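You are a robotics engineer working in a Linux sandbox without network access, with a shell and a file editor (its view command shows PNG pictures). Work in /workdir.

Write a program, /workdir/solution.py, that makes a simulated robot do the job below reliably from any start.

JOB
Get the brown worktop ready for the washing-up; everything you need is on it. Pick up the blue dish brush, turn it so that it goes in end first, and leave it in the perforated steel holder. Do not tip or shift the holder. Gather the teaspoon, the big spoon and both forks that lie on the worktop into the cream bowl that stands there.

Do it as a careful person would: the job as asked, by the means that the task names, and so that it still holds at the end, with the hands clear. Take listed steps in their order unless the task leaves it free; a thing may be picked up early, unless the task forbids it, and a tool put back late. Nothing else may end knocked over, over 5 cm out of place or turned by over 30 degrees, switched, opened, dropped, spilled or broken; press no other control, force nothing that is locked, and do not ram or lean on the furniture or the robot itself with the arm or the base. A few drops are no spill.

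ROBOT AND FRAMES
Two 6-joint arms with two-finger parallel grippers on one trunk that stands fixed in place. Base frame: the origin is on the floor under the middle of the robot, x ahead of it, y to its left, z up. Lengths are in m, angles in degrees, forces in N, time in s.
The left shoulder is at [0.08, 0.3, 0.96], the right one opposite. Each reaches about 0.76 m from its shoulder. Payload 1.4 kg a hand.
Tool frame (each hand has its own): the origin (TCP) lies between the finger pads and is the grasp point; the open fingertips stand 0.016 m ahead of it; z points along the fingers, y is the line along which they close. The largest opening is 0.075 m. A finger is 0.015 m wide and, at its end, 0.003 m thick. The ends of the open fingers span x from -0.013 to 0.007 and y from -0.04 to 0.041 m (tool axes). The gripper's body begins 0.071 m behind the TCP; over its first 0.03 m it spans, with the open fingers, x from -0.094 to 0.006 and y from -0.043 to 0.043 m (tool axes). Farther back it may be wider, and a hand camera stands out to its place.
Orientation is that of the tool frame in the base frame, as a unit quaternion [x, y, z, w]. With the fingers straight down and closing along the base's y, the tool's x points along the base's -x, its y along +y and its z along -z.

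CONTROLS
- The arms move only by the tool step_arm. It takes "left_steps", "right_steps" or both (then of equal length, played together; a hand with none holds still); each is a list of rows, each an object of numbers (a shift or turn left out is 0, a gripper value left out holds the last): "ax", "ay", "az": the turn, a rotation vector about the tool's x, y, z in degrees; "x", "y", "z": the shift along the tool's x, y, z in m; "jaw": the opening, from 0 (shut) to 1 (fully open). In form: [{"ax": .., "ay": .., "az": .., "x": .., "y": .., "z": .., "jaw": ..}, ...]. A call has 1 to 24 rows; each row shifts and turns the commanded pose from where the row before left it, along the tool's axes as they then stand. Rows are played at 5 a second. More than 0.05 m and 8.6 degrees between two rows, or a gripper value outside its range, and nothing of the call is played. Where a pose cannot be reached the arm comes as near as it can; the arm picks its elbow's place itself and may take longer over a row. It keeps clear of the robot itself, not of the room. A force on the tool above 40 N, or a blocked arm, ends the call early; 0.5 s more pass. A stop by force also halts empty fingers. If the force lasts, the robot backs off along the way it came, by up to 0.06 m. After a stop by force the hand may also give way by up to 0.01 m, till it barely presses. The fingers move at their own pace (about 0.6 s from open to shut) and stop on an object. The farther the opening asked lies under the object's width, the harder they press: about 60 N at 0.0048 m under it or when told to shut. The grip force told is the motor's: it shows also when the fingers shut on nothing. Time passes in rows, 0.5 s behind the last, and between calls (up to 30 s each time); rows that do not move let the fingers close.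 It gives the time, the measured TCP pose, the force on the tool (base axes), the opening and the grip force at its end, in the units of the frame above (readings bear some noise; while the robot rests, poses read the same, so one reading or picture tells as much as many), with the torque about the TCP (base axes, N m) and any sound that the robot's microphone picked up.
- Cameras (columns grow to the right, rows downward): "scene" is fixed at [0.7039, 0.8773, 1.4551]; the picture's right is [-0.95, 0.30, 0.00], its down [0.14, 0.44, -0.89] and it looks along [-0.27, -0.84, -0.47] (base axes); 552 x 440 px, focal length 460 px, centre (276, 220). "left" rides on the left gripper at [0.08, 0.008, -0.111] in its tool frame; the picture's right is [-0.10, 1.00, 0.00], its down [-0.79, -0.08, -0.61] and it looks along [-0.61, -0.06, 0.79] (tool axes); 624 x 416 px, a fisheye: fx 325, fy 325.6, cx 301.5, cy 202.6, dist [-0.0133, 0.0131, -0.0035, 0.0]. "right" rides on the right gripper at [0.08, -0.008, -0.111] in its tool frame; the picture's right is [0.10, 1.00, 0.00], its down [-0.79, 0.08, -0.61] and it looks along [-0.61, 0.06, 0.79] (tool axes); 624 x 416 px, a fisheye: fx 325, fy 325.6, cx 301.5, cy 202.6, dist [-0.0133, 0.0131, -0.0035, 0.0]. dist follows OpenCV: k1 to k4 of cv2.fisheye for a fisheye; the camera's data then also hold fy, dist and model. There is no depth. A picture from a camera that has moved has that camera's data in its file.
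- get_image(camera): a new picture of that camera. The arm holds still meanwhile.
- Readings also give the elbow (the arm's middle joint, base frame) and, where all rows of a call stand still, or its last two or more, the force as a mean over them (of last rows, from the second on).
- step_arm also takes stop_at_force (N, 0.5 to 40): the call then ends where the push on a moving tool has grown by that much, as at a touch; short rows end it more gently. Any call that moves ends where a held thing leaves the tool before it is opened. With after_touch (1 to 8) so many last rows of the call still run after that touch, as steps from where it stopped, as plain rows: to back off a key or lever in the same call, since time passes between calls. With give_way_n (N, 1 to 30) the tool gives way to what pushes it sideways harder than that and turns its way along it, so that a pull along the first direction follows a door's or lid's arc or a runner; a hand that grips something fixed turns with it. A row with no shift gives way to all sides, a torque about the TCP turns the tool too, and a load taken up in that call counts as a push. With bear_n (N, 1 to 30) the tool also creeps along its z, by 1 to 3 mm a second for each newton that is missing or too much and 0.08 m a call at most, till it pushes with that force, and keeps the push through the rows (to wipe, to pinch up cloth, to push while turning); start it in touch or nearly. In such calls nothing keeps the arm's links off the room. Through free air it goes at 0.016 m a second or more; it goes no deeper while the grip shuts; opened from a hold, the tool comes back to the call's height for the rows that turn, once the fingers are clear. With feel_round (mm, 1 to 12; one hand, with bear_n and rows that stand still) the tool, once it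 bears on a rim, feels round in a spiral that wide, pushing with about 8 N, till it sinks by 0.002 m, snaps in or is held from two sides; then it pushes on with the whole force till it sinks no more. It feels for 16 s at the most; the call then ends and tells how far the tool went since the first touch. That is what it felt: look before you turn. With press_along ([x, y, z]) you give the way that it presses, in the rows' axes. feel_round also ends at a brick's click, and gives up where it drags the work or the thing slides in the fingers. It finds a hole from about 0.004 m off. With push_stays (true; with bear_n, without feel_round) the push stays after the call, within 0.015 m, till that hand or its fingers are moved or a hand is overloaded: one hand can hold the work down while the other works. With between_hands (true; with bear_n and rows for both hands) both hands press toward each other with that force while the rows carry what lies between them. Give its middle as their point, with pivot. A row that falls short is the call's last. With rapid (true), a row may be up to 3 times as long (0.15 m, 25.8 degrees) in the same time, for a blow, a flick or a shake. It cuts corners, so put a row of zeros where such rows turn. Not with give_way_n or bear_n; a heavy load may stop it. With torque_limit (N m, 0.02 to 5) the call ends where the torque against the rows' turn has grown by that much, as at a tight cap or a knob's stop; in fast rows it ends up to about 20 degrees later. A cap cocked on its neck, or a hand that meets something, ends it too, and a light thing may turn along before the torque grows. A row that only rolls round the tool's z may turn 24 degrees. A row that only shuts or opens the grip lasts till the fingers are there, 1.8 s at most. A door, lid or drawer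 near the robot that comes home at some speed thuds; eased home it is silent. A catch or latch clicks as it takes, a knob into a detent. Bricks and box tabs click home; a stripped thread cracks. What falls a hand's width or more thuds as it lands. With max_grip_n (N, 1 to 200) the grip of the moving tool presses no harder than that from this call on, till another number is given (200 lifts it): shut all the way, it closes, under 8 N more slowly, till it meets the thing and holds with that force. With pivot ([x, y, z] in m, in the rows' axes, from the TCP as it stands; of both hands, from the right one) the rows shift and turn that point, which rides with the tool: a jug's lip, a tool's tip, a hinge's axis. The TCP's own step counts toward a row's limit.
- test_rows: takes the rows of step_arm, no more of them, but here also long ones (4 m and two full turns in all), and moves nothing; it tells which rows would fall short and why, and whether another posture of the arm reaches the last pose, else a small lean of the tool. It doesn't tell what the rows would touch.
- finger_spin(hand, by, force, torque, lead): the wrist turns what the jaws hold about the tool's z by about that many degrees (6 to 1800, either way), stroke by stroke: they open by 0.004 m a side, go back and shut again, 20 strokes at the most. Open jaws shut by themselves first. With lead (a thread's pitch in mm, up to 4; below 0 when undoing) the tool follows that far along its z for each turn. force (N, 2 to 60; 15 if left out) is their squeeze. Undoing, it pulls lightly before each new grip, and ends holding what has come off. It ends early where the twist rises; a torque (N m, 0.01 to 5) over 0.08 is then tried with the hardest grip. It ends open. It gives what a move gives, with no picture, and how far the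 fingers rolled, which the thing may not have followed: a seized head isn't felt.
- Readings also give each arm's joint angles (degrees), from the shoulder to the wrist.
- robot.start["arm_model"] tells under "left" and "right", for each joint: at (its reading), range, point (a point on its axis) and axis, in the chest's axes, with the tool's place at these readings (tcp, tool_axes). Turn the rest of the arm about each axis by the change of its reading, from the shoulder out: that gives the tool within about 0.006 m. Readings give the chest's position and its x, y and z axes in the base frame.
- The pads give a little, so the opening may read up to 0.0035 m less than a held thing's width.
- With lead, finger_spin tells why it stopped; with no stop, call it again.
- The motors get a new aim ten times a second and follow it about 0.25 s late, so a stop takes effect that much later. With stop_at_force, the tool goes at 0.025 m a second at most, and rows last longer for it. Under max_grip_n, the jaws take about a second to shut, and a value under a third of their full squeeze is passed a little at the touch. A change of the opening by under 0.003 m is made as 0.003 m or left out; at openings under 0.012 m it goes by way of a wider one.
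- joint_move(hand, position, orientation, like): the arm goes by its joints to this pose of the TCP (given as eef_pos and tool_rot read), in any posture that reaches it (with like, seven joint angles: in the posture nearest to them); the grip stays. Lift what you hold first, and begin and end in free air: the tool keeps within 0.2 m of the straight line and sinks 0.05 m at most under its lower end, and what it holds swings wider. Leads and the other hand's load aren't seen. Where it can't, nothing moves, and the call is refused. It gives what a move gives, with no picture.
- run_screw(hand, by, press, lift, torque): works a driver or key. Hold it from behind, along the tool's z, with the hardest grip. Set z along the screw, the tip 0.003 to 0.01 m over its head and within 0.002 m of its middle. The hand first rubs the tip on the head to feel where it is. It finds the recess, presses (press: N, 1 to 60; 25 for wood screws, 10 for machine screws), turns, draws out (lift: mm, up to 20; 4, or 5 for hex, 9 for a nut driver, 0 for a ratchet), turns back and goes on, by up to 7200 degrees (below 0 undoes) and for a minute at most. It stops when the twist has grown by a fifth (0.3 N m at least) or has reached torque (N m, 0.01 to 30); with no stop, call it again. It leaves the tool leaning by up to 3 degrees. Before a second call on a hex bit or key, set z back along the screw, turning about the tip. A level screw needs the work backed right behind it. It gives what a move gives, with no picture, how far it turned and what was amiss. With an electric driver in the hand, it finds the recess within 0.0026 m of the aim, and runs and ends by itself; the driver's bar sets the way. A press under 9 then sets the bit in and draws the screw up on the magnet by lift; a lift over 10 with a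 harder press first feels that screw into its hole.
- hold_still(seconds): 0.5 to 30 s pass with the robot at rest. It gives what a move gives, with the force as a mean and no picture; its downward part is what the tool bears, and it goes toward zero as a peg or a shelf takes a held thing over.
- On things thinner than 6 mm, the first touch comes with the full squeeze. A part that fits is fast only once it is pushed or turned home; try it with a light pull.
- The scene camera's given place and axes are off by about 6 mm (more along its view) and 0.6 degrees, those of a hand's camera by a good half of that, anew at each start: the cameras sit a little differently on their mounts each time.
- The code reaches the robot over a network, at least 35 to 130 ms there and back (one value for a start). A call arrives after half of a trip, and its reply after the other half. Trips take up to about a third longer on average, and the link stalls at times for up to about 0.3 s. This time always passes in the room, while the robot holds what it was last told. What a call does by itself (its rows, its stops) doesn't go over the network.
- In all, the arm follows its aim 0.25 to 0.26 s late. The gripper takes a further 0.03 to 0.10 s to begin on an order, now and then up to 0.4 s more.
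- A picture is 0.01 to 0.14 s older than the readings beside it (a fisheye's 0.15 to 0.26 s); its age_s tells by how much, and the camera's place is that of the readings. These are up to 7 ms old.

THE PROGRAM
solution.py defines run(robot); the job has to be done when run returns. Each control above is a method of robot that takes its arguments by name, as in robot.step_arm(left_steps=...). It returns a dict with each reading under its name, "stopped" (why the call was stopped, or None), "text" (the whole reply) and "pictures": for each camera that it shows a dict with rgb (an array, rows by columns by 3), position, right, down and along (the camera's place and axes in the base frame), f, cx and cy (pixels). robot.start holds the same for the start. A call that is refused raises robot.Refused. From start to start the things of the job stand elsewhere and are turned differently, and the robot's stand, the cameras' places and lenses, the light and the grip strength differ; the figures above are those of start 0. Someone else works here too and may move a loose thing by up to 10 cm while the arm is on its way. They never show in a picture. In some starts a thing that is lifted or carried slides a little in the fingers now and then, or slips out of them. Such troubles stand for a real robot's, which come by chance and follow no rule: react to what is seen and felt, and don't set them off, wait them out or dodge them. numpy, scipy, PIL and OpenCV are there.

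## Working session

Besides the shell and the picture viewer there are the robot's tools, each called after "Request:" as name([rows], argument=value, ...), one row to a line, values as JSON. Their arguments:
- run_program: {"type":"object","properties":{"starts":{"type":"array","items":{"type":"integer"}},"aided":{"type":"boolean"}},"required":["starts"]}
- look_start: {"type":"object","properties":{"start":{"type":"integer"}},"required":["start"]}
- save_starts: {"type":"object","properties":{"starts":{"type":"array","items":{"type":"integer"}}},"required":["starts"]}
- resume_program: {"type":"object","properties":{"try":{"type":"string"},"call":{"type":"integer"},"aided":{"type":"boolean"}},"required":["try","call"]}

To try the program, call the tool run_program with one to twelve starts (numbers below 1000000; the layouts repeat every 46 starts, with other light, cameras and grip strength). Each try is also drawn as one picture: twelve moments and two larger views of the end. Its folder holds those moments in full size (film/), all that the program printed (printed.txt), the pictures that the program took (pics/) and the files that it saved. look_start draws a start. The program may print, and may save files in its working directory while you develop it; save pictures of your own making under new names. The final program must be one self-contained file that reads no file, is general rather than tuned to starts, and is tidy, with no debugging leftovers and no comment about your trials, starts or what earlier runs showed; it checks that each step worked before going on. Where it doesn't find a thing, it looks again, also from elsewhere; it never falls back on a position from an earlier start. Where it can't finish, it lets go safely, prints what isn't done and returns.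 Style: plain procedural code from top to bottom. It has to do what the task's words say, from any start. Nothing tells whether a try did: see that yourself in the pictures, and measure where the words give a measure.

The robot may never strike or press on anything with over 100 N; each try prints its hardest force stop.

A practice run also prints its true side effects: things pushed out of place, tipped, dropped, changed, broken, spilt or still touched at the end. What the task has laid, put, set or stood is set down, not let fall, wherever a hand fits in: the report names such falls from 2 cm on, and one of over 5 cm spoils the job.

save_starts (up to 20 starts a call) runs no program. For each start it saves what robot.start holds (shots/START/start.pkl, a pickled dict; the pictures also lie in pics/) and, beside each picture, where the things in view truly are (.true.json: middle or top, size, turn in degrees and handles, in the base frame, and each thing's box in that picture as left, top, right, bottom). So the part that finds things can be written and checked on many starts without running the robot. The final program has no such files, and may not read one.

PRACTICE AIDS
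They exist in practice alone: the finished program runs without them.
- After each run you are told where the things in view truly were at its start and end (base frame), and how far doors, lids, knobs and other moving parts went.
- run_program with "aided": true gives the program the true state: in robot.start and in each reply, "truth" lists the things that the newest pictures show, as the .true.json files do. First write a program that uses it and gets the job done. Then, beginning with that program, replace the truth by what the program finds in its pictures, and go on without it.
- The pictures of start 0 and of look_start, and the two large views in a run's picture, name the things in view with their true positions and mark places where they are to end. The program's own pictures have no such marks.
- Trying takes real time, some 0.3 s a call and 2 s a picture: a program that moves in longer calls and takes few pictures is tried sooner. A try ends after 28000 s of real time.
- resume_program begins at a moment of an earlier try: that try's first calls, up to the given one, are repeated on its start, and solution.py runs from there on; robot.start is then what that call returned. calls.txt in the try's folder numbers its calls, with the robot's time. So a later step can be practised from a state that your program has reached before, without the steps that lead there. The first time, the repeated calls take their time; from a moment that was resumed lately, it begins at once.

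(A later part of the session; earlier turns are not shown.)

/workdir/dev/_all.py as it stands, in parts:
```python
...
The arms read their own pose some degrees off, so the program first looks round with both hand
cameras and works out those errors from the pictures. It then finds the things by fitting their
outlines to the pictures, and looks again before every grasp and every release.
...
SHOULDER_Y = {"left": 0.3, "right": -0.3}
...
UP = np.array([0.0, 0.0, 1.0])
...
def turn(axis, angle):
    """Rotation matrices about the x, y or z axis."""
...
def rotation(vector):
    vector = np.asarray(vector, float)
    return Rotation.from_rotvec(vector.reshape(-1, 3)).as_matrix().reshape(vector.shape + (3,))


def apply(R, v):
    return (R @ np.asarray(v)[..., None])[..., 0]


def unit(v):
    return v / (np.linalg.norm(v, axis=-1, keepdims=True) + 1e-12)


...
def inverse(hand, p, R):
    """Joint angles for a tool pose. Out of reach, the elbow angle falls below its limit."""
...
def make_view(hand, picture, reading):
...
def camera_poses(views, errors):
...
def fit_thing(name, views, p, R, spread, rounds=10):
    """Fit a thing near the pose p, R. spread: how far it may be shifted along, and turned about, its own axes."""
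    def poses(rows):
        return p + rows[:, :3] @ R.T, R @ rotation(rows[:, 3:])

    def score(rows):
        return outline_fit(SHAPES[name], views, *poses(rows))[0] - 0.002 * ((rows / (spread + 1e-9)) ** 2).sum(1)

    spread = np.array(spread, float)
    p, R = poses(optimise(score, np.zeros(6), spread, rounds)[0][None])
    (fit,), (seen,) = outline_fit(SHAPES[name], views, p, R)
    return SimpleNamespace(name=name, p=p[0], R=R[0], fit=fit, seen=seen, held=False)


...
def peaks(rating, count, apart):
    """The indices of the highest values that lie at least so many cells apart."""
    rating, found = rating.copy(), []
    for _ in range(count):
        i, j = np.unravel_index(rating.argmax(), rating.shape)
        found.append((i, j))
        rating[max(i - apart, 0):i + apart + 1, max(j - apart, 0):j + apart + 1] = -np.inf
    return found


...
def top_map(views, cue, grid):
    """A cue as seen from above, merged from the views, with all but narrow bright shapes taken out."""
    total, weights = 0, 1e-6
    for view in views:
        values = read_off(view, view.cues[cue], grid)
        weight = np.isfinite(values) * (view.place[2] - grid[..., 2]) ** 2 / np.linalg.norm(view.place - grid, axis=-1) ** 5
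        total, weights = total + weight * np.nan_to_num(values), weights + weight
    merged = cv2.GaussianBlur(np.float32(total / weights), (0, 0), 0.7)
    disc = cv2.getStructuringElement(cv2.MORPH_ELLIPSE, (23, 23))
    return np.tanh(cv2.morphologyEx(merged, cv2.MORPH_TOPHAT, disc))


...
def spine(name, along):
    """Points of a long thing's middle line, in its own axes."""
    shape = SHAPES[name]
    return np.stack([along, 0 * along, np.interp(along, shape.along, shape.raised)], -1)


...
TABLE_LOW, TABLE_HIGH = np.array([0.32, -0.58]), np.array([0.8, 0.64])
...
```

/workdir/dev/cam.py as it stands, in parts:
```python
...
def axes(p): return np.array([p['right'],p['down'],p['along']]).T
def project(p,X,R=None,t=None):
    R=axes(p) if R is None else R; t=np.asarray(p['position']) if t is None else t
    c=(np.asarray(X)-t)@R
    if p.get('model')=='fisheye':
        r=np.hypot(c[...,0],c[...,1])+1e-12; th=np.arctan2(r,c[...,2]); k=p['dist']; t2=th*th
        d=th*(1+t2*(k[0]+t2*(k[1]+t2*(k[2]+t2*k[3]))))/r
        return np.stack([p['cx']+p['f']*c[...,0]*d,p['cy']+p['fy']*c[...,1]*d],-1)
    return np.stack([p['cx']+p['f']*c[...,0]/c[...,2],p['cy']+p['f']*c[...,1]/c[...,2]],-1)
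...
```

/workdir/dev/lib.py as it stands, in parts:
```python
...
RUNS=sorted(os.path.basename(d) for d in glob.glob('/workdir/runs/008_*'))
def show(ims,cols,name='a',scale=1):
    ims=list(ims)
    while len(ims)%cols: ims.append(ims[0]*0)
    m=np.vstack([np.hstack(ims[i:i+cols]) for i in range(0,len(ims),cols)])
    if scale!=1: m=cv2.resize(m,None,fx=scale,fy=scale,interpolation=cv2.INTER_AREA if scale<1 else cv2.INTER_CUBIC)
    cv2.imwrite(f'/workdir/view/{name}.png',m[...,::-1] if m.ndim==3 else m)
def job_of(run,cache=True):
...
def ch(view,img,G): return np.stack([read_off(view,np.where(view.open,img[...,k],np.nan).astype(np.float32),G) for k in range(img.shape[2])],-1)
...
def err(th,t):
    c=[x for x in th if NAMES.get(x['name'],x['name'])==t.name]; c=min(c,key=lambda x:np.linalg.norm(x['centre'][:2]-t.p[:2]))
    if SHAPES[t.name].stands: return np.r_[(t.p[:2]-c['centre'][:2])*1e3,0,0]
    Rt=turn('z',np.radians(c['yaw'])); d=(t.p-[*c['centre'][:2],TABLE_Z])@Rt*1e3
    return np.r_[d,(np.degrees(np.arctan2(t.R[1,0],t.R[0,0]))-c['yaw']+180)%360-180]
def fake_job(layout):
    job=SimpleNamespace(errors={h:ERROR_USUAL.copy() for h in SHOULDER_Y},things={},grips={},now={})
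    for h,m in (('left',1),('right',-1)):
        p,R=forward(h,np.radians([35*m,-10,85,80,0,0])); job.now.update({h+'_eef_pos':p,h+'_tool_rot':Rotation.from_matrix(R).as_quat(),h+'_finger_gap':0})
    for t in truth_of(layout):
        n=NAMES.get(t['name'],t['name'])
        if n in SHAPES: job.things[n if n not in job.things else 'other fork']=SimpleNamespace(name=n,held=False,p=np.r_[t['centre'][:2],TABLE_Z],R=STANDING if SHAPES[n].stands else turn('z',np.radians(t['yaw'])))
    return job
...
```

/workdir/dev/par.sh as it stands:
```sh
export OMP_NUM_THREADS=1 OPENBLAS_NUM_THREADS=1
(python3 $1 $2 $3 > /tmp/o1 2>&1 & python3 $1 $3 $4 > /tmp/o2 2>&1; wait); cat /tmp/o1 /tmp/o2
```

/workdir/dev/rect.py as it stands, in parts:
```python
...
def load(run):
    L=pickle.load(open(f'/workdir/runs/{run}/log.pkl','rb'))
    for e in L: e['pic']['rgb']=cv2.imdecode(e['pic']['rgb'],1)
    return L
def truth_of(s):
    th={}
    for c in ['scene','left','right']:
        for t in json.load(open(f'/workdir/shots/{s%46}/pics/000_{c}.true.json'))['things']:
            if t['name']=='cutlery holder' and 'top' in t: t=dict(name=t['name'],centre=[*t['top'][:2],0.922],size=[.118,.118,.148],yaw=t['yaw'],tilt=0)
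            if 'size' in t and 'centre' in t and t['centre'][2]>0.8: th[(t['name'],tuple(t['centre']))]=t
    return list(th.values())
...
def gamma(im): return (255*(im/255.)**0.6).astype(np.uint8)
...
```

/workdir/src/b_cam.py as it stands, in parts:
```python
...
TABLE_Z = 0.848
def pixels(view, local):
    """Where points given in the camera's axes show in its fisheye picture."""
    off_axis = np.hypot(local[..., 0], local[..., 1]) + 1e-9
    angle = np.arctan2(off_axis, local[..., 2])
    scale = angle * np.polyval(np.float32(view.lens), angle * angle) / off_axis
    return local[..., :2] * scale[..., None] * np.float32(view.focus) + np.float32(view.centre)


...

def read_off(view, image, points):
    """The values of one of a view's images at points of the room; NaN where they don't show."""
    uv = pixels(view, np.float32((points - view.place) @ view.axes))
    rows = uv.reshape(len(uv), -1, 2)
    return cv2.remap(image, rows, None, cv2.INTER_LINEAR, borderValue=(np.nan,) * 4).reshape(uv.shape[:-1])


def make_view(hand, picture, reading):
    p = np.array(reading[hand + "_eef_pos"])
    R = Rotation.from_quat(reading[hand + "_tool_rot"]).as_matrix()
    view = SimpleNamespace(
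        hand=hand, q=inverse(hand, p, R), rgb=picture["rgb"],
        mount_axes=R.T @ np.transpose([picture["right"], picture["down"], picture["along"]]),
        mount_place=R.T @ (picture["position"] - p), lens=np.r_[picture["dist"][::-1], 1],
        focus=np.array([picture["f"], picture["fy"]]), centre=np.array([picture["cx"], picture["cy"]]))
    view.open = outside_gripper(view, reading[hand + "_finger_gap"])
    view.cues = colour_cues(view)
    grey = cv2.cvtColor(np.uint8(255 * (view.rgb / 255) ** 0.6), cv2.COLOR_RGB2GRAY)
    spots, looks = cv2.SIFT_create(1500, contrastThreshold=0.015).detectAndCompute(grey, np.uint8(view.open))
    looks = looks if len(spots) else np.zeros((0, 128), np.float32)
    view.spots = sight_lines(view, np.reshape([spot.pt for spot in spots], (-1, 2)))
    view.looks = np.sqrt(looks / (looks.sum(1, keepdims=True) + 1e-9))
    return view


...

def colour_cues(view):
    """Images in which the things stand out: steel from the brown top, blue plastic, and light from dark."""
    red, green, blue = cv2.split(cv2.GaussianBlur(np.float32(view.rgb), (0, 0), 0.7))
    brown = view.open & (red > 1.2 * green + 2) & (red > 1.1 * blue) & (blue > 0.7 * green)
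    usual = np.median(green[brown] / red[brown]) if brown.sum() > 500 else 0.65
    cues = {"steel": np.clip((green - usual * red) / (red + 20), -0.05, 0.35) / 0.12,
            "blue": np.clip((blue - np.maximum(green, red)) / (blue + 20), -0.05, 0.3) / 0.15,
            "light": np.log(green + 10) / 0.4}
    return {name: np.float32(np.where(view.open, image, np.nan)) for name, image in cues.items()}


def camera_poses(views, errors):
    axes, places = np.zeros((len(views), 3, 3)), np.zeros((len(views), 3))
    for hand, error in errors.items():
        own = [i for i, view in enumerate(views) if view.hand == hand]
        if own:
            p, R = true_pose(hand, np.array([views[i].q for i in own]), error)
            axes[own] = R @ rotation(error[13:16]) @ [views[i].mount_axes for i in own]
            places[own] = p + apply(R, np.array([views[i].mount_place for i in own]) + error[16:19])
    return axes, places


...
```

View /workdir/runs/009_start3/film.png

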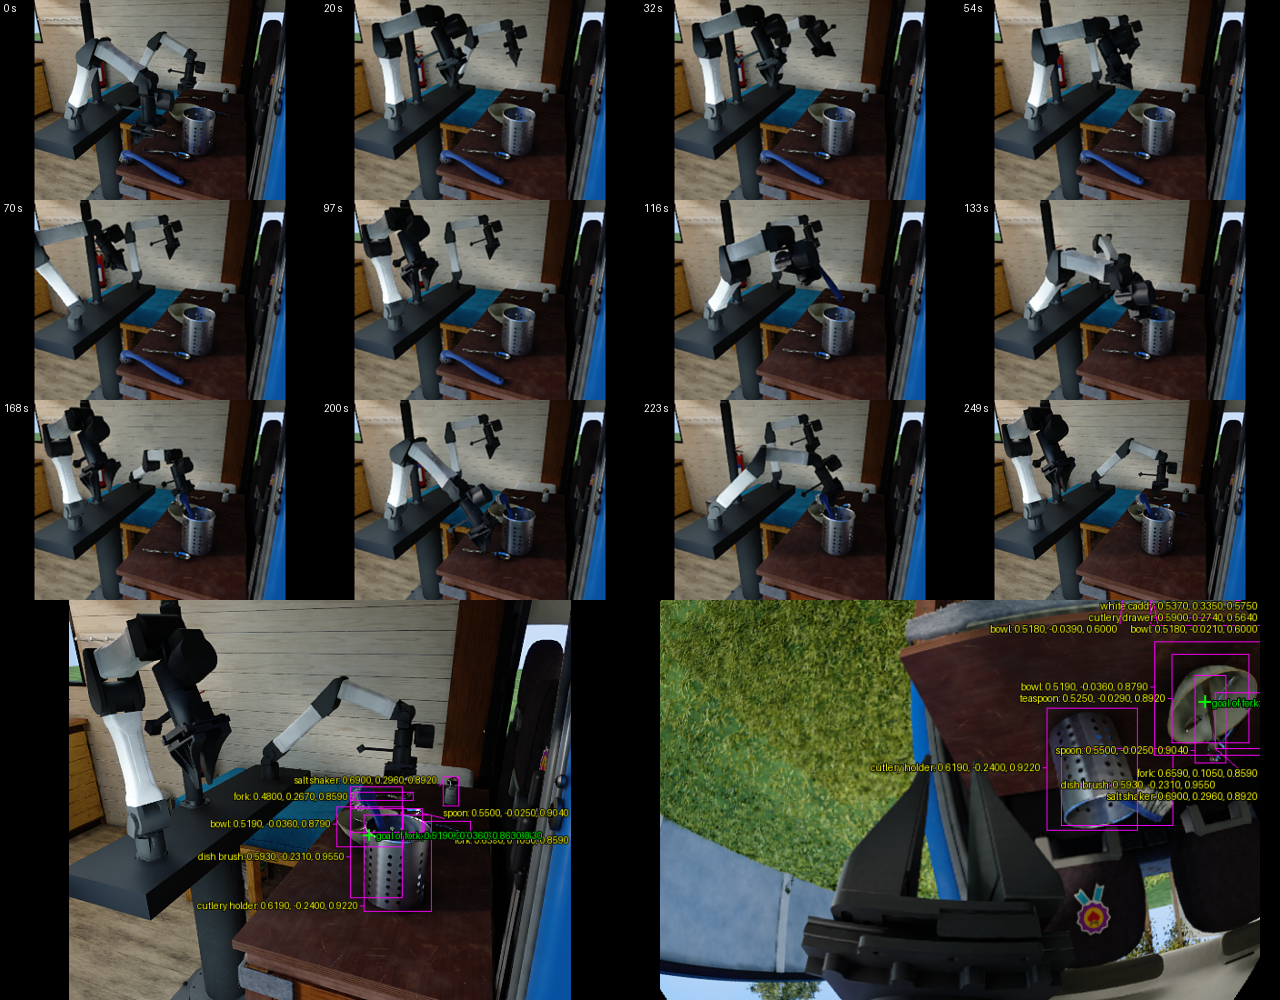

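```bash
cd /workdir/dev; cat >> lib.py <<'E'
def calls(run):
    C=pickle.load(open(f'/workdir/runs/{run}/calls.pkl','rb'))
    for n,k,r in C:
        for p in r['pictures'].values(): p['rgb']=cv2.imdecode(p['rgb'],1)
    return C
def views_of(run):
    C=calls(run); st=pickle.load(open(f'/workdir/runs/{run}/state.pkl','rb')); V={}; now=None
    for i,(n,k,r) in enumerate(C):
        if n=='get_image':
            if k['camera']=='scene': continue
            v=make_view(k['camera'],r['pictures'][k['camera']],now); (v.axes,),(v.place,)=camera_poses([v],st['errors']); v.truth=r.get('truth'); v.now=now; V[i]=v
        else: now=r
    return V,st,C
E
cat > pics.py <<'E'
from lib import *
ims=[]
for a in sys.argv[1:]:
    run,ids=a.split(':'); C=calls(run)
    for i in map(int,ids.split(',')):
        im=gamma(list(C[i][2]['pictures'].values())[0]['rgb']); cv2.putText(im,f'{run[4:]} {i}',(4,14),0,.5,(255,255,0)); ims.append(im)
show(ims,3)
E
python3 - <<'E'
from lib import *
for run in ['009_start1','009_start3']: print([i for i,c in enumerate(calls(run)) if c[0]=='get_image'][16:])
E
python3 pics.py 009_start1:63,77,80,98 009_start3:133,138,142,150,154; head -30 ../runs/009_start3/printed.txt | grep -v settle
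```

```text
[63, 67, 77, 80, 88, 92, 98]
[63, 66, 75, 78, 84, 88, 94, 98, 105, 111, 115, 121, 124, 133, 138, 142, 150, 154]
   [58] bowl         fit 0.58 seen 0.33 at [514. -35.] err [-4. -0.]
   [58] holder       fit 0.44 seen 0.38 at [ 615. -241.] err [-5. -1.]
   [58] brush        fit 0.72 seen 0.54 at [ 501. -437.  862.] yaw 171 tilt 0 err [ 5. -1. -6.] true yaw 171.0 tilt 0
   [58] salt shaker  fit 0.66 seen 0.46 at [685. 294.]
   [58] teaspoon     fit 0.72 seen 0.58 at [ 450. -195.  854.] yaw -13 tilt 2 err [-2. -2. -1.] true yaw -16.0 tilt 0
   [58] big spoon    fit 0.70 seen 0.60 at [ 518. -337.  851.] yaw 1 tilt 1 err [-2. -2. -6.] true yaw 0.0 tilt 0
   [58] first fork   fit 0.63 seen 0.63 at [465. 274. 858.] yaw 12 tilt 0 err [-6. -2. -1.] true yaw 12.0 tilt 0
   [58] second fork  fit 0.51 seen 0.42 at [655. 104. 855.] yaw 180 tilt 0 err [-4. -1. -4.] true yaw 180.0 tilt 0
   plan brush right 3.141592653589793 [ 0.06  0.29 -0.01 -0.    1.45 -0.55 -0.03 -0.    0.   -0.41 -0.08  0.03  0.  ] 0.0 0.0
   [63] brush        fit 0.98 seen 1.00 at [ 502. -436.  862.] yaw 171 tilt 0 err [ 6. -0. -6.] true yaw 171.0 tilt 0
   [66] brush        fit 0.98 seen 1.00 at [ 502. -436.  862.] yaw 171 tilt 1 err [ 6. -0. -6.] true yaw 171.0 tilt 0
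   at grasp [ 0.92 -0.39  0.77] [-0.7, 0.2, 2.0]
   gap 0.0165 58.9 [0.8, -0.3, 1.3]
   [71] held brush   fit 0.00 seen 0.00 at [ 492. -435.  886.] yaw 171 tilt 1 err [-4.  1. 18.] true yaw 171.0 tilt 0
   brush in hand [-2.2   3.13 -2.74] [ 1.56  8.91 -3.04] 0.49
   [78] held brush   fit 0.00 seen 0.00 at [ 560. -232. 1139.] yaw 175 tilt 90 err [10. -4. -6.] true yaw 177.0 tilt 93
   [78] holder       fit 0.31 seen 0.50 at [ 617. -232.] err [-3.  8.]
   place [ 1.54 -0.54  0.07 -0.    0.   -0.41  0.09  0.03 -0.01] 0.0
   [84] held brush   fit 0.00 seen 0.00 at [ 595. -223.  970.] yaw 150 tilt 78 err [ 8. -5. -8.] true yaw 150.0 tilt 81
   [88] brush        fit 0.98 seen 1.00 at [ 595. -223.  970.] yaw 150 tilt 78 err [ 2.  8. 15.] true yaw 143.0 tilt 47
      {'name': 'dish brush', 'centre': [0.593, -0.231, 0.955], 'size': [0.25, 0.05, 0.039], 'yaw': 143.0, 'tilt': 47, 'foot_top_z': [0.85, 1.06], 'handles': [[0.625, -0.254, 0.903]]}
```

View /workdir/view/a.png

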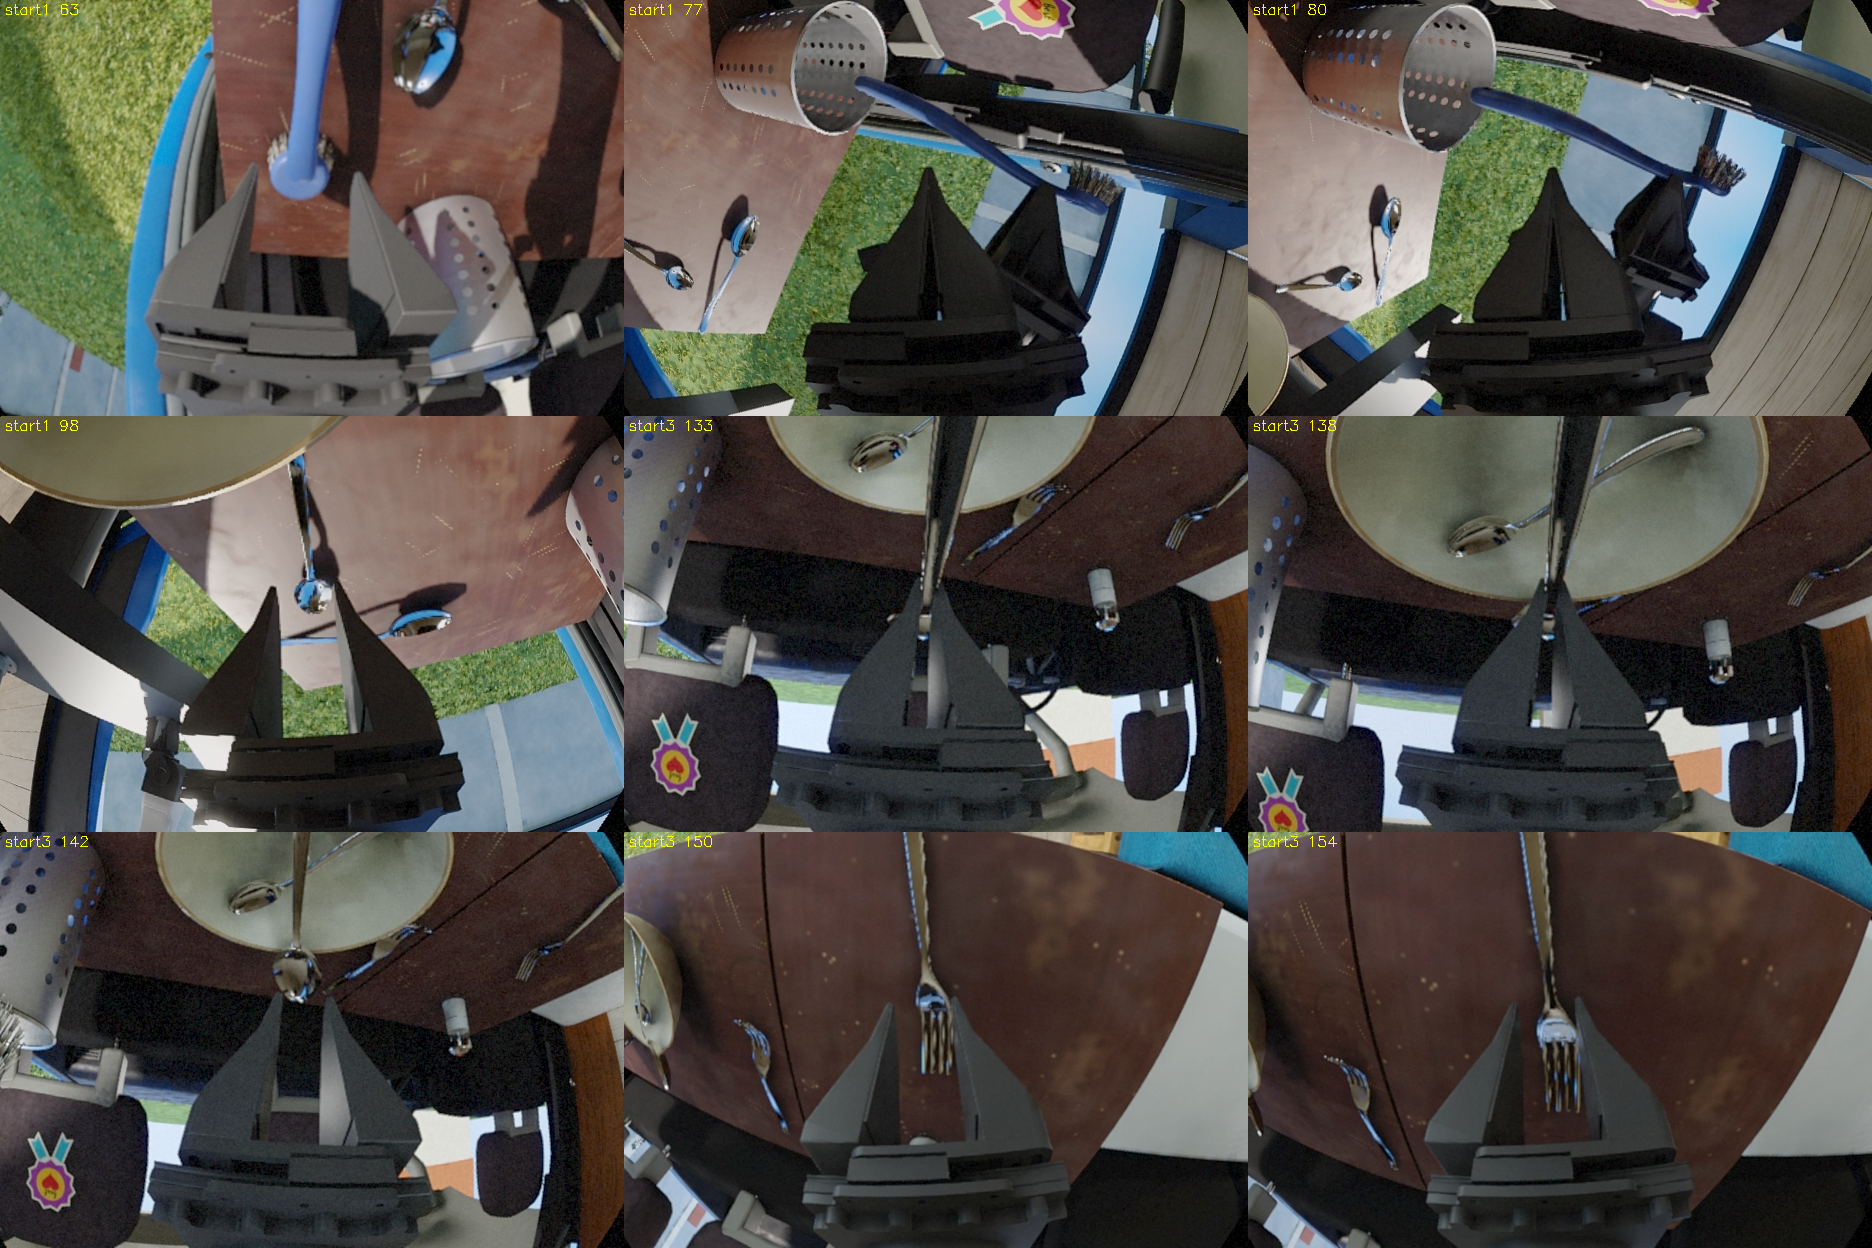

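```bash
cd /workdir/dev; cat > t_track.py <<'E'
from lib import *
import matplotlib
E
python3 -c "import matplotlib" 2>&1 | tail -1; cat > t_track.py <<'E'
from lib import *
def rd(r,h): return np.array(r[h+'_eef_pos']),Rotation.from_quat(r[h+'_tool_rot']).as_matrix()
for run in sys.argv[1:]:
  C=calls(run)
  for h in SHOULDER_Y:
    p,R=rd(C[0][2],h); p0=p.copy(); D=[]; last=np.zeros(6); qp=inverse(h,p,R); qm0=qp
    for i,(n,k,r) in enumerate(C):
        if n!='step_arm' or h+'_steps' not in k: continue
        Q=[qp]
        for row in k[h+'_steps']:
            p=p+R@[row.get(a,0) for a in 'xyz']; R=R@rotation(np.radians([row.get('a'+a,0) for a in 'xyz'])); Q.append(inverse(h,p,R))
        if len(Q)==2 and 'jaw' in row: continue
        qp=Q[-1]; qm=inverse(h,*rd(r,h)); D.append(np.r_[i,np.degrees(qm-qp),np.degrees(Q[-1]-Q[-2]),np.degrees(qm-qm0),np.degrees(qp)]); qm0=qm
    D=np.array(D); print(run,h,len(D))
    for j in range(6):
        e,v,m=D[:,1+j],D[:,7+j],D[:,13+j]
        print('  q%d'%(j+1),'moving +: %5.2f ±%.2f (%d)'%(e[(v>.3)&(m>1)].mean(),e[(v>.3)&(m>1)].std(),((v>.3)&(m>1)).sum()),' moving -: %5.2f ±%.2f'%(e[(v<-.3)&(m<-1)].mean(),e[(v<-.3)&(m<-1)].std()),' all range %.2f %.2f'%(e.min(),e.max()))
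    if run.endswith('3') and h=='right':
        for d in D[12:34]: print('   ',int(d[0]),d[1:7],d[13:19].round(1))
E
python3 t_track.py 009_start1 009_start3
```

```text
ModuleNotFoundError: No module named 'matplotlib'
009_start1 left 16
  q1 moving +: -0.05 ±0.16 (5)  moving -:  0.35 ±0.12  all range -0.25 0.48
  q2 moving +: -0.60 ±0.28 (5)  moving -:  0.36 ±0.20  all range -1.06 0.67
  q3 moving +: -0.02 ±0.66 (5)  moving -:  0.65 ±0.53  all range -0.78 1.41
  q4 moving +: -0.51 ±0.39 (6)  moving -:  0.38 ±0.36  all range -1.06 0.99
  q5 moving +: -0.57 ±0.24 (7)  moving -:  0.14 ±0.19  all range -0.97 0.37
  q6 moving +: -0.30 ±0.20 (6)  moving -:  0.49 ±0.09  all range -0.60 0.64
009_start1 right 30
  q1 moving +: -0.28 ±0.16 (7)  moving -:  0.14 ±0.12  all range -0.57 0.35
  q2 moving +: -0.71 ±0.46 (8)  moving -:  0.68 ±0.20  all range -1.52 1.15
  q3 moving +: -0.21 ±0.46 (10)  moving -:  0.63 ±0.63  all range -1.18 1.81
  q4 moving +: -0.15 ±0.51 (9)  moving -:  0.59 ±0.63  all range -1.79 1.95
  q5 moving +: -0.18 ±0.00 (1)  moving -:  0.60 ±0.16  all range -0.37 0.90
  q6 moving +: -0.45 ±0.09 (5)  moving -:  0.23 ±0.16  all range -0.57 0.45
009_start3 left 37
  q1 moving +: -0.28 ±0.20 (9)  moving -:  0.22 ±0.15  all range -0.61 0.47
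  q2 moving +: -0.27 ±0.35 (10)  moving -:  0.95 ±0.41  all range -0.77 1.48
  q3 moving +: -0.42 ±0.44 (13)  moving -: -0.28 ±0.86  all range -2.79 1.63
  q4 moving +: -0.15 ±0.77 (10)  moving -:  0.41 ±0.63  all range -4.10 1.75
  q5 moving +: -0.49 ±0.12 (9)  moving -:  0.22 ±0.11  all range -0.77 0.35
  q6 moving +: -0.21 ±0.14 (8)  moving -:  0.10 ±0.32  all range -0.64 0.51
009_start3 right 40
  q1 moving +: -0.18 ±0.11 (10)  moving -:  0.53 ±0.28  all range -0.34 1.00
  q2 moving +: -0.70 ±0.76 (16)  moving -:  0.49 ±0.51  all range -3.01 1.32
  q3 moving +:  0.23 ±0.93 (14)  moving -:  0.98 ±1.42  all range -1.87 5.29
  q4 moving +: -0.72 ±1.08 (13)  moving -:  0.02 ±0.57  all range -3.46 1.27
  q5 moving +: -0.83 ±0.35 (3)  moving -:  0.15 ±0.22  all range -1.32 0.50
  q6 moving +: -0.28 ±0.30 (8)  moving -:  0.48 ±0.28  all range -0.74 1.05
    60 [-0.34 -0.75  0.2  -0.16  0.11  0.39] [  1.1  29.2   4.  -28.1   1.3 -11. ]
    61 [-0.25 -0.68  0.11 -0.4   0.02  0.22] [ 0.7  0.4  0.2  0.1 -0.3 -0.3]
    64 [-0.12 -0.62  0.15  0.12 -0.2   0.47] [ 0.   4.1  3.5 -6.4  0.9 -0.8]
    67 [-0.02 -0.55  0.08  0.3   0.18 -0.22] [ 0.4  2.3  0.  -2.4 -0.3  0.3]
    68 [ 0.19 -0.37 -0.06  0.22 -0.03  0.17] [ 0.1  0.1 -0.  -0.3 -0.6  1. ]
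    69 [ 0.21 -0.34 -0.27  0.25 -0.16  0.38] [-0.1  1.6  0.7 -2.5  0.1 -0.1]
    71 [ 0.26  0.51  1.56 -0.75 -0.5   0.46] [-0.1 -2.  -3.2  7.  -0.  -0.3]
    72 [-0.26 -0.41  0.66 -1.68 -1.32 -0.71] [  4.3  17.8 -59.8  39.1  68.4  81.5]
    79 [-0.26 -0.37  2.46 -1.27 -0.01 -0.05] [  4.   -4.7   5.8  -2.4 -10.4   7.3]
    80 [-0.13 -0.45  2.02 -0.79 -0.21  0.48] [ 0.2 -0.1 -2.   0.1 -1.7 -0.2]
    81 [-0.18 -1.3   1.57 -1.06 -0.25  0.17] [  0.5   8.1  17.4 -20.7  -1.9   0.1]
    82 [-0.15 -1.04  1.49 -1.08 -0.33  0.15] [0.  1.1 0.5 0.2 0.  0.2]
    86 [ 0.35 -3.01  5.29 -3.46 -0.61  1.05] [ -5.5   6.2 -23.   23.4   0.7  -9.8]
    89 [ 0.56  0.16 -0.16  0.43 -0.11  0.62] [ -6.8 -62.3  54.8  -7.  -54.2 -68.9]
    118 [-0.14 -0.74  0.18 -0.13 -0.44  0.53] [ 15.3  32.1   3.  -39.8   1.3 -10.1]
    119 [-0.24 -0.56  0.44 -0.46 -0.31  0.4 ] [ 0.3  1.   0.2 -0.   0.6 -0.1]
    122 [-0.24 -0.18 -0.1  -0.16  0.01 -0.43] [  2.3  -7.   25.8 -35.7  -5.6   9.7]
    125 [-0.03 -0.76  1.41 -1.23 -0.05 -0.33] [ 0.1  6.4 -8.9  8.5 -0.4  0.9]
    126 [ 0.04 -0.76  1.54 -1.49  0.06 -0.08] [-0.1  0.6 -1.5  1.   0.1  0.2]
    127 [-0.02 -0.75  1.22 -0.12  0.07  0.16] [-0.2  2.8 -1.5 -0.1 -0.1 -0.1]
    129 [ 0.15  1.05  0.93 -0.31 -0.1   0.31] [ 0.  -2.5 -2.9  5.8  0.1 -0. ]
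    130 [ 0.01 -0.83  1.56 -0.33 -0.33 -0.2 ] [ 15.8   6.6 -52.3   9.    0.2  17.1]
```

```bash
cd /workdir/src && python3 - <<'E'
s=open('b_cam.py').read()
a=s.index('def colour_cues'); b=s.index('def camera_poses')
s=s[:a]+'''def colour_cues(view):
    """Three layers in which the things stand out: what isn't the worktop's brown, what is blue, and what is light."""
    red, green, blue = cv2.split(cv2.GaussianBlur(np.float32(view.rgb), (0, 0), 0.7))
    brown = view.open & (red > 1.2 * green + 2) & (red > 1.1 * blue) & (blue > 0.7 * green)
    usual = np.median(green[brown] / red[brown]) if brown.sum() > 500 else 0.65
    cues = np.dstack([np.clip((green - usual * red) / (red + 20), -0.05, 0.35) / 0.12,
                      np.clip((blue - np.maximum(green, red)) / (blue + 20), -0.05, 0.3) / 0.15,
                      np.log(green + 10) / 0.4])
    return np.float32(np.where(view.open[..., None], cues, np.nan))


'''+s[b:]
a=s.index('def read_off'); b=s.index('def make_view')
s=s[:a]+'''def project(view, points):
    return pixels(view, np.float32((points - view.place) @ view.axes))


def cues_at(view, points):
    """A view's cues at a table of points in the room; NaN where they don't show."""
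    return cv2.remap(view.cues, project(view, points), None, cv2.INTER_LINEAR, borderValue=(np.nan,) * 4)


'''+s[b:]
open('b_cam.py','w').write(s)
E
cat > c_see.py <<'E'
# ---------------------------------------------------------------- the things' shapes
# A thing's x runs along it towards its head (upwards for what stands). Its outline is made of pairs of
# points, one just inside and one just outside, each as (along, raised, sideways, towards the camera).

BOWL_RADIUS, BOWL_HEIGHT = 0.086, 0.062
HOLDER_RADIUS, HOLDER_HEIGHT = 0.059, 0.148
STANDING = turn("y", -np.pi / 2)
NOT_BROWN, BLUE, LIGHT = np.eye(3, dtype=np.float32)
ANY_STEEL = [NOT_BROWN, BLUE, -0.7 * LIGHT]


def long_shape(along, half_width, raised, cues, roundness, scale=0.001):
    """The shape of a long thing from its profile in mm."""
    along, half_width, raised = np.array([along, half_width, raised]) * scale
    s = np.linspace(along[0] + 0.005, along[-1] - 0.005, 30)
    w, z = np.interp(s, along, half_width), np.interp(s, along, raised)
    sides = [np.c_[s, z, np.maximum(w - 0.002, 0), 0 * s], np.c_[s, z, w + 0.003, 0 * s]]
    ends = [[[along[i] + way * step, raised[i], share * w[i], 0]
             for i, way in ((0, -1), (-1, 1)) for share in (0.1, 0.3, 0.6)] for step in (-0.004, 0.004)]
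    half = np.concatenate([sides, ends], 1)
    return SimpleNamespace(outline=np.stack([half, half * [1, 1, -1, 1]], 1), cues=cues, roundness=roundness,
                           stands=False, along=along, half_width=half_width, raised=raised)


def standing_shape(radius, height, cues, rim=(), walls=(), foot=()):
    """The shape of a round standing thing, with the angles and heights at which its edges show."""
    points = [(height, a) for a in rim] + [(height * share, 82) for share in walls] + [(0.002, a) for a in foot]
    z, angle = np.transpose(points) * [[1], [np.pi / 180]]
    half = np.array([np.c_[z, 0 * z, r * np.sin(angle), r * np.cos(angle)] for r in (radius - 0.003, radius + 0.004)])
    return SimpleNamespace(outline=np.stack([half, half * [1, 1, -1, 1]], 1), cues=cues, roundness=1.0,
                           stands=True, radius=radius, height=height)


SPOON = ([-94.5, -90, -50, 0, 30, 38, 50, 64, 80, 90, 94.5], [2, 5.5, 5, 4, 3, 10, 17, 19.5, 16, 10, 2],
         [-7, -7, -3, 3, 7, 7, 6, 6, 6, 6, 6], [NOT_BROWN], 0.2)
SHAPES = {
    "fork": long_shape([-97.5, -92, -50, 0, 15, 25, 38, 55, 75, 97.5], [2, 5.5, 5, 3, 3.5, 7, 12, 12.5, 12, 11.5],
                       [-9, -9, -6, 0, 1, -1, -6, -9, -3, 9], [NOT_BROWN], 0.2),
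    "big spoon": long_shape(*SPOON),
    "teaspoon": long_shape(*SPOON, scale=0.00074),
    "brush": long_shape([-125, -118, -110, -60, -10, 30, 70, 82, 92, 102, 115, 123], [3, 10, 12, 13, 11, 9, 9, 11, 18, 21, 16, 5],
                        [-13, -13, -12, -7, 2, 10, 14, 13, 11, 10, 10, 10], [BLUE], 0.7),
    "bowl": standing_shape(BOWL_RADIUS, BOWL_HEIGHT, [NOT_BROWN, LIGHT], rim=range(5, 180, 10)),
    "holder": standing_shape(HOLDER_RADIUS, HOLDER_HEIGHT, [NOT_BROWN, LIGHT, -0.5 * LIGHT],
                             range(45, 180, 12), np.linspace(0.1, 0.9, 9), range(10, 80, 20)),
    "salt shaker": standing_shape(0.021, 0.088, [LIGHT], walls=np.linspace(0.1, 0.7, 6), foot=range(10, 80, 20)),
}


def spine(name, along):
    """Points of a long thing's middle line, in its own axes."""
    shape = SHAPES[name]
    return np.stack([along, 0 * along, np.interp(along, shape.along, shape.raised)], -1)


def thing_balls(name, p, R):
    """A long thing as a row of balls, with one more for bristles or the hollow of a spoon."""
    shape = SHAPES[name]
    along = np.linspace(shape.along[0] + 0.004, shape.along[-1] - 0.004, 16)
    points, radii = spine(name, along), np.interp(along, shape.along, shape.half_width)
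    if name == "brush":
        points, radii = np.vstack([points, [0.102, 0, 0.002]]), np.r_[0.6 * radii, 0.022]
    elif name == "fork":
        radii = 0.3 * radii
    else:
        points, radii = np.vstack([points, shape.along[-1] * np.array([0.68, 0, 0])]), np.r_[0.3 * radii, 0.095 * shape.along[-1]]
    return p[..., None, :] + points @ np.swapaxes(R, -1, -2), radii


def at_rest(name, roll):
    """The height and axes of a long thing that lies along x on the worktop, rolled by this angle."""
    R = turn("y", np.linspace(-0.2, 0.2, 81)) @ turn("x", roll)
    centres, radii = thing_balls(name, np.zeros(3), R)
    heights = (radii - centres[..., 2]).max(1)
    return TABLE_Z + heights.min(), R[heights.argmin()]


# ---------------------------------------------------------------- fitting shapes to pictures

def optimise(score, middle, spread, rounds=10, count=150):
    """Maximise score, which rates many rows of parameters at once, by sampling round the best so far."""
    draw = np.random.default_rng(0)
    best = middle = np.array(middle, float)
    scatter = np.diag(spread)
    for _ in range(rounds):
        rows = np.vstack([best, middle + draw.standard_normal((count, len(scatter))) @ scatter])
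        rating = score(rows)
        elite = rows[np.argsort(-rating)[:max(count // 8, 12)]]
        scatter = np.vstack([(elite - middle) / np.sqrt(len(elite)), 0.02 * np.diag(spread)])
        best, middle = elite[0], elite.mean(0)
    return best, rating.max()


def outline_points(shape, view, p, R):
    section = np.array([0, 1, shape.roundness])
    across = apply(np.swapaxes(R, -1, -2), np.cross(R[..., 0], view.place - p))
    sideways = apply(R, section * unit(section * across))
    basis = np.stack(np.broadcast_arrays(R[..., 0], R[..., 2], sideways, np.cross(sideways, R[..., 0])), -2)
    return p[:, None] + shape.outline.reshape(-1, 4) @ basis


def outline_fit(name, views, p, R, cues=None):
    """For each pose: how well the pictures show the thing's outline there (up to 1), and the share of it in sight."""
    shape, fit, seen, weights = SHAPES[name], 0, 0, 0
    for view in views:
        values = cues_at(view, outline_points(shape, view, p, R)).reshape(len(p), 2, 2, -1, 3)
        contrast = np.tanh(np.max([(values[:, 0] - values[:, 1]) @ cue for cue in cues or shape.cues], 0))
        if not shape.stands:
            contrast = 0.75 * contrast.min(1, keepdims=True) + 0.25 * contrast.max(1, keepdims=True)
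        weight = 1 / np.maximum(np.linalg.norm(view.place - p, axis=1), 0.2) ** 3
        fit = fit + weight * np.nan_to_num(contrast).mean((1, 2))
        seen = seen + weight * np.isfinite(contrast).mean((1, 2))
        weights = weights + weight
    return 1.1 * fit / (seen + 0.1 * weights), seen / weights


def fit_thing(name, views, p, R, spread, cues=None, penalty=None, count=150):
    """Fit a thing near the pose p, R. spread: how far it may be shifted along, and turned about, its own axes."""
    def poses(rows):
        return p + rows[:, :3] @ R.T, R @ rotation(rows[:, 3:])

    def score(rows):
        unlikely = 0.002 * ((rows / (np.array(spread) + 1e-9)) ** 2).sum(1) + (penalty(*poses(rows)) if penalty else 0)
        return outline_fit(name, views, *poses(rows), cues)[0] - unlikely

    rows, fit = optimise(score, np.zeros(6), spread, 2 + 2 * np.count_nonzero(spread), count)
    p, R = poses(rows[None])
    return SimpleNamespace(name=name, p=p[0], R=R[0], fit=fit, seen=outline_fit(name, views, p, R)[1][0])


def unhidden(views, things, target=None):
    """The views without what these standing things hide: of the worktop, or of a target point."""
    angles = np.linspace(0, 2 * np.pi, 24)
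    ring, result = np.c_[np.cos(angles), np.sin(angles), 0 * angles], []
    for view in views:
        cues = view.cues.copy()
        for thing in things:
            shape = SHAPES[thing.name]
            if not shape.stands or (target is not None and np.linalg.norm(view.place - thing.p) > np.linalg.norm(view.place - target)):
                continue
            foot = 0.6 if thing.name == "bowl" else 1
            points = thing.p + np.vstack([ring * shape.radius * foot, ring * shape.radius + shape.height * UP])
            if (unit(points - view.place) @ view.axes[:, 2]).min() > -0.2:
                cv2.fillConvexPoly(cues, cv2.convexHull(np.int32(project(view, points))), (np.nan,) * 3)
        result.append(SimpleNamespace(**{**vars(view), "cues": cues}))
    return result


def table_grid(low, high, step, z):
    x, y = np.meshgrid(np.arange(low[0], high[0], step), np.arange(low[1], high[1], step), indexing="ij")
    return np.stack([x, y, np.full_like(x, z)], -1)


def peaks(rating, count, apart):
    """The indices of the highest values that lie at least so many cells apart."""
    rating, found = rating.copy(), []
    for _ in range(count):
        i, j = np.unravel_index(rating.argmax(), rating.shape)
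        found.append((i, j))
        rating[max(i - apart, 0):i + apart + 1, max(j - apart, 0):j + apart + 1] = -np.inf
    return found


def find_standing(name, views, low, high, count):
    grid = table_grid(low, high, 0.006, TABLE_Z)
    rating = np.array([outline_fit(name, views, row, STANDING)[0] for row in grid])
    return [fit_thing(name, views, grid[at], STANDING, [0, 0.004, 0.004, 0, 0, 0]) for at in peaks(rating, count, 5)]


def top_map(views, cue, grid):
    """A cue as seen from above, merged from the views, with all but narrow bright shapes taken out."""
    total, weights = 0, 1e-6
    for view in views:
        values = cues_at(view, grid) @ cue
        weight = np.isfinite(values) * (view.place[2] - grid[..., 2]) ** 2 / np.linalg.norm(view.place - grid, axis=-1) ** 5
        total, weights = total + weight * np.nan_to_num(values), weights + weight
    merged = cv2.GaussianBlur(np.float32(total / weights), (0, 0), 0.7)
    return np.tanh(cv2.morphologyEx(merged, cv2.MORPH_TOPHAT, cv2.getStructuringElement(cv2.MORPH_ELLIPSE, (23, 23))))


def find_lying(name, views, low, high, count, rolls):
    shape, step, border = SHAPES[name], 0.002, 66
    grid = table_grid(low - step * border, high + step * border, step, at_rest(name, 0)[0])
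    above = top_map(views, shape.cues[0], grid)
    x, y = np.mgrid[-border:border + 1, -border:border + 1] * step
    yaws, ratings = np.radians(np.arange(0, 360, 4)), []
    for yaw in yaws:
        s, side = x * np.cos(yaw) + y * np.sin(yaw), np.abs(y * np.cos(yaw) - x * np.sin(yaw))
        off = np.maximum(side - np.interp(s, shape.along, shape.half_width), np.abs(s) - shape.along[-1])
        inside, around = off < 0, (off > 0.002) & (off < 0.008)
        ratings.append(cv2.matchTemplate(above, np.float32(inside / inside.sum() - around / around.sum()), cv2.TM_CCORR))
    found = []
    for i, j in peaks(np.max(ratings, 0), count, 20):
        heading, fits = turn("z", yaws[np.argmax([rating[i, j] for rating in ratings])]), []
        for roll in rolls:
            z, R = at_rest(name, roll)
            spread = [0.005, 0.003, 0.002, 0, 0.02, 0.04] if roll == 0 else [0.006, 0.005, 0.005, 0.15, 0.05, 0.05]
            fits.append(fit_thing(name, views, np.r_[grid[i + border, j + border, :2], z], heading @ R, spread))
            fits[-1].fit -= 0.04 * (roll != 0)
        found.append(max(fits, key=lambda thing: thing.fit))
    return found


def find(name, views, low, high, count=4, tumbled=False):
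    """The poses on the worktop, between two corners, that look most like this thing, the best first."""
    if SHAPES[name].stands:
        found = find_standing(name, views, low, high, count)
    else:
        rolls = [0] if not tumbled else np.radians([0, 100, 180, -100] if name == "brush" else [0, 180])
        found = find_lying(name, views, low, high, count, rolls)
    return sorted(found, key=lambda thing: -thing.fit)


E
cd ../dev; python3 - <<'E'
s=open('lib.py').read()
a=s.index('def ch('); b=s.index('NAMES=')
s=s[:a]+"def ch(view,img,G): return cv2.remap(np.where(view.open[...,None],img,np.nan).astype(np.float32),project(view,G),None,cv2.INTER_LINEAR,borderValue=(np.nan,)*4)\n"+s[b:]
s=s.replace("d=(t.p-[*c['centre'][:2],TABLE_Z])@Rt*1e3","d=(t.p-c['centre'])@Rt*1e3").replace("held=False,p=np.r_[t['centre'][:2],TABLE_Z]","p=np.r_[t['centre'][:2],TABLE_Z if SHAPES[n].stands else t['centre'][2]]")
open('lib.py','w').write(s)
E
rm ../runs/*/job.pkl; cat > t_find.py <<'E'
from lib import *
if sys.argv[1]=='0':
    for n in ['fork','big spoon','teaspoon','brush']: print(n,[(round(at_rest(n,r)[0],4),np.degrees(np.arcsin(at_rest(n,r)[1][2,0])).round(1)) for r in (0,1.57,3.14)])
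for run in RUNS[int(sys.argv[1]):int(sys.argv[2])]:
    job=job_of(run); th=truth_of(int(run.split('start')[1])); out=run[9:]; known=[]
    for n in ['bowl','holder','salt shaker','brush','fork','big spoon','teaspoon']:
        V=job.views if n in('bowl','holder') else unhidden(job.views,known)
        F=find(n,V,TABLE_LOW,TABLE_HIGH,2 if n in('brush','bowl','holder','salt shaker') else 5); known.append(F[0])
        out+=f' | {n[:4]} '+' '.join(f"{f.fit*100:.0f}"+('*' if np.linalg.norm(err(th,f)[:2])<15 else '') for f in F)
    print(out)
E
sh par.sh t_find.py 0 6 12
```

```text
fork [(np.float64(0.8621), np.float64(1.1)), (np.float64(0.8539), np.float64(1.7)), (np.float64(0.8512), np.float64(5.4))]
big spoon [(np.float64(0.8538), np.float64(-2.9)), (np.float64(0.8544), np.float64(2.0)), (np.float64(0.8563), np.float64(7.4))]
teaspoon [(np.float64(0.8534), np.float64(-2.0)), (np.float64(0.8539), np.float64(2.9)), (np.float64(0.8545), np.float64(8.0))]
brush [(np.float64(0.8642), np.float64(-4.0)), (np.float64(0.8668), np.float64(3.7)), (np.float64(0.8693), np.float64(11.2))]
46 | bowl 80* 27 | hold 71* 42 | salt 70* 54 | brus 62* 55* | fork 69* 49 31 27 14 | big  67* 56 54 33 22 | teas 62* 47 44 17 7
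47 | bowl 82* 28 | hold 65* 47 | salt 63* 55 | brus 77* 46 | fork 69* 64* 52 44 25 | big  59 59* 51 51 42 | teas 71* 53 41 35 26
49 | bowl 74* 39 | hold 79* 45 | salt 68* 43 | brus 76* 21 | fork 53 25 24 21 18 | big  70* 44 41 33 24 | teas 62* 53 52 42 31
54 | bowl 69* 29 | hold 71* 44 | salt 67* 52 | brus 78* 31 | fork 71* 64* 47 36 36 | big  63* 51 50 18 14 | teas 64* 46 44 39 3
55 | bowl 82* 29 | hold 76* 43 | salt 69* 50 | brus 82* 32 | fork 56* 52 43 36 35 | big  67* 49 38 17 16 | teas 68* 49 42 37 21
58 | bowl 83* 41 | hold 77* 44 | salt 74* 49 | brus 78* 31 | fork 75* 66* 55 26 22 | big  69* 58 52 43 31 | teas 55 54* 48 45 42
59 | bowl 78* 33 | hold 81* 44 | salt 69* 48 | brus 73* 57* | fork 73* 56* 49 18 14 | big  72* 52 42 29 20 | teas 68* 47 46 41 31
64 | bowl 66* 33 | hold 75* 48 | salt 68* 59 | brus 72* 24 | fork 63* 45 23 18 14 | big  60* 41 38 23 16 | teas 51 50* 49 45 20
68 | bowl 84* 25 | hold 77* 40 | salt 61* 46 | brus 72* 20 | fork 67* 59* 44 35 7 | big  57* 55 55 32 9 | teas 73* 39 37 18 4
69 | bowl 84* 34 | hold 76* 42 | salt 70* 55 | brus 69* 59* | fork 71* 47 32 32 14 | big  59* 51 44 23 21 | teas 58* 41 41 33 25
76 | bowl 84* 31 | hold 82* 42 | salt 72* 51 | brus 70* 60* | fork 74* 65* 41 33 26 | big  60 54 38 37* 10 | teas 71* 53 50 43 17
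77 | bowl 84* 33 | hold 76* 42 | salt 77* 55 | brus 72* 30 | fork 67* 50 46* 27 15 | big  67* 51 36 34 19 | teas 67* 50 28 27 20
```

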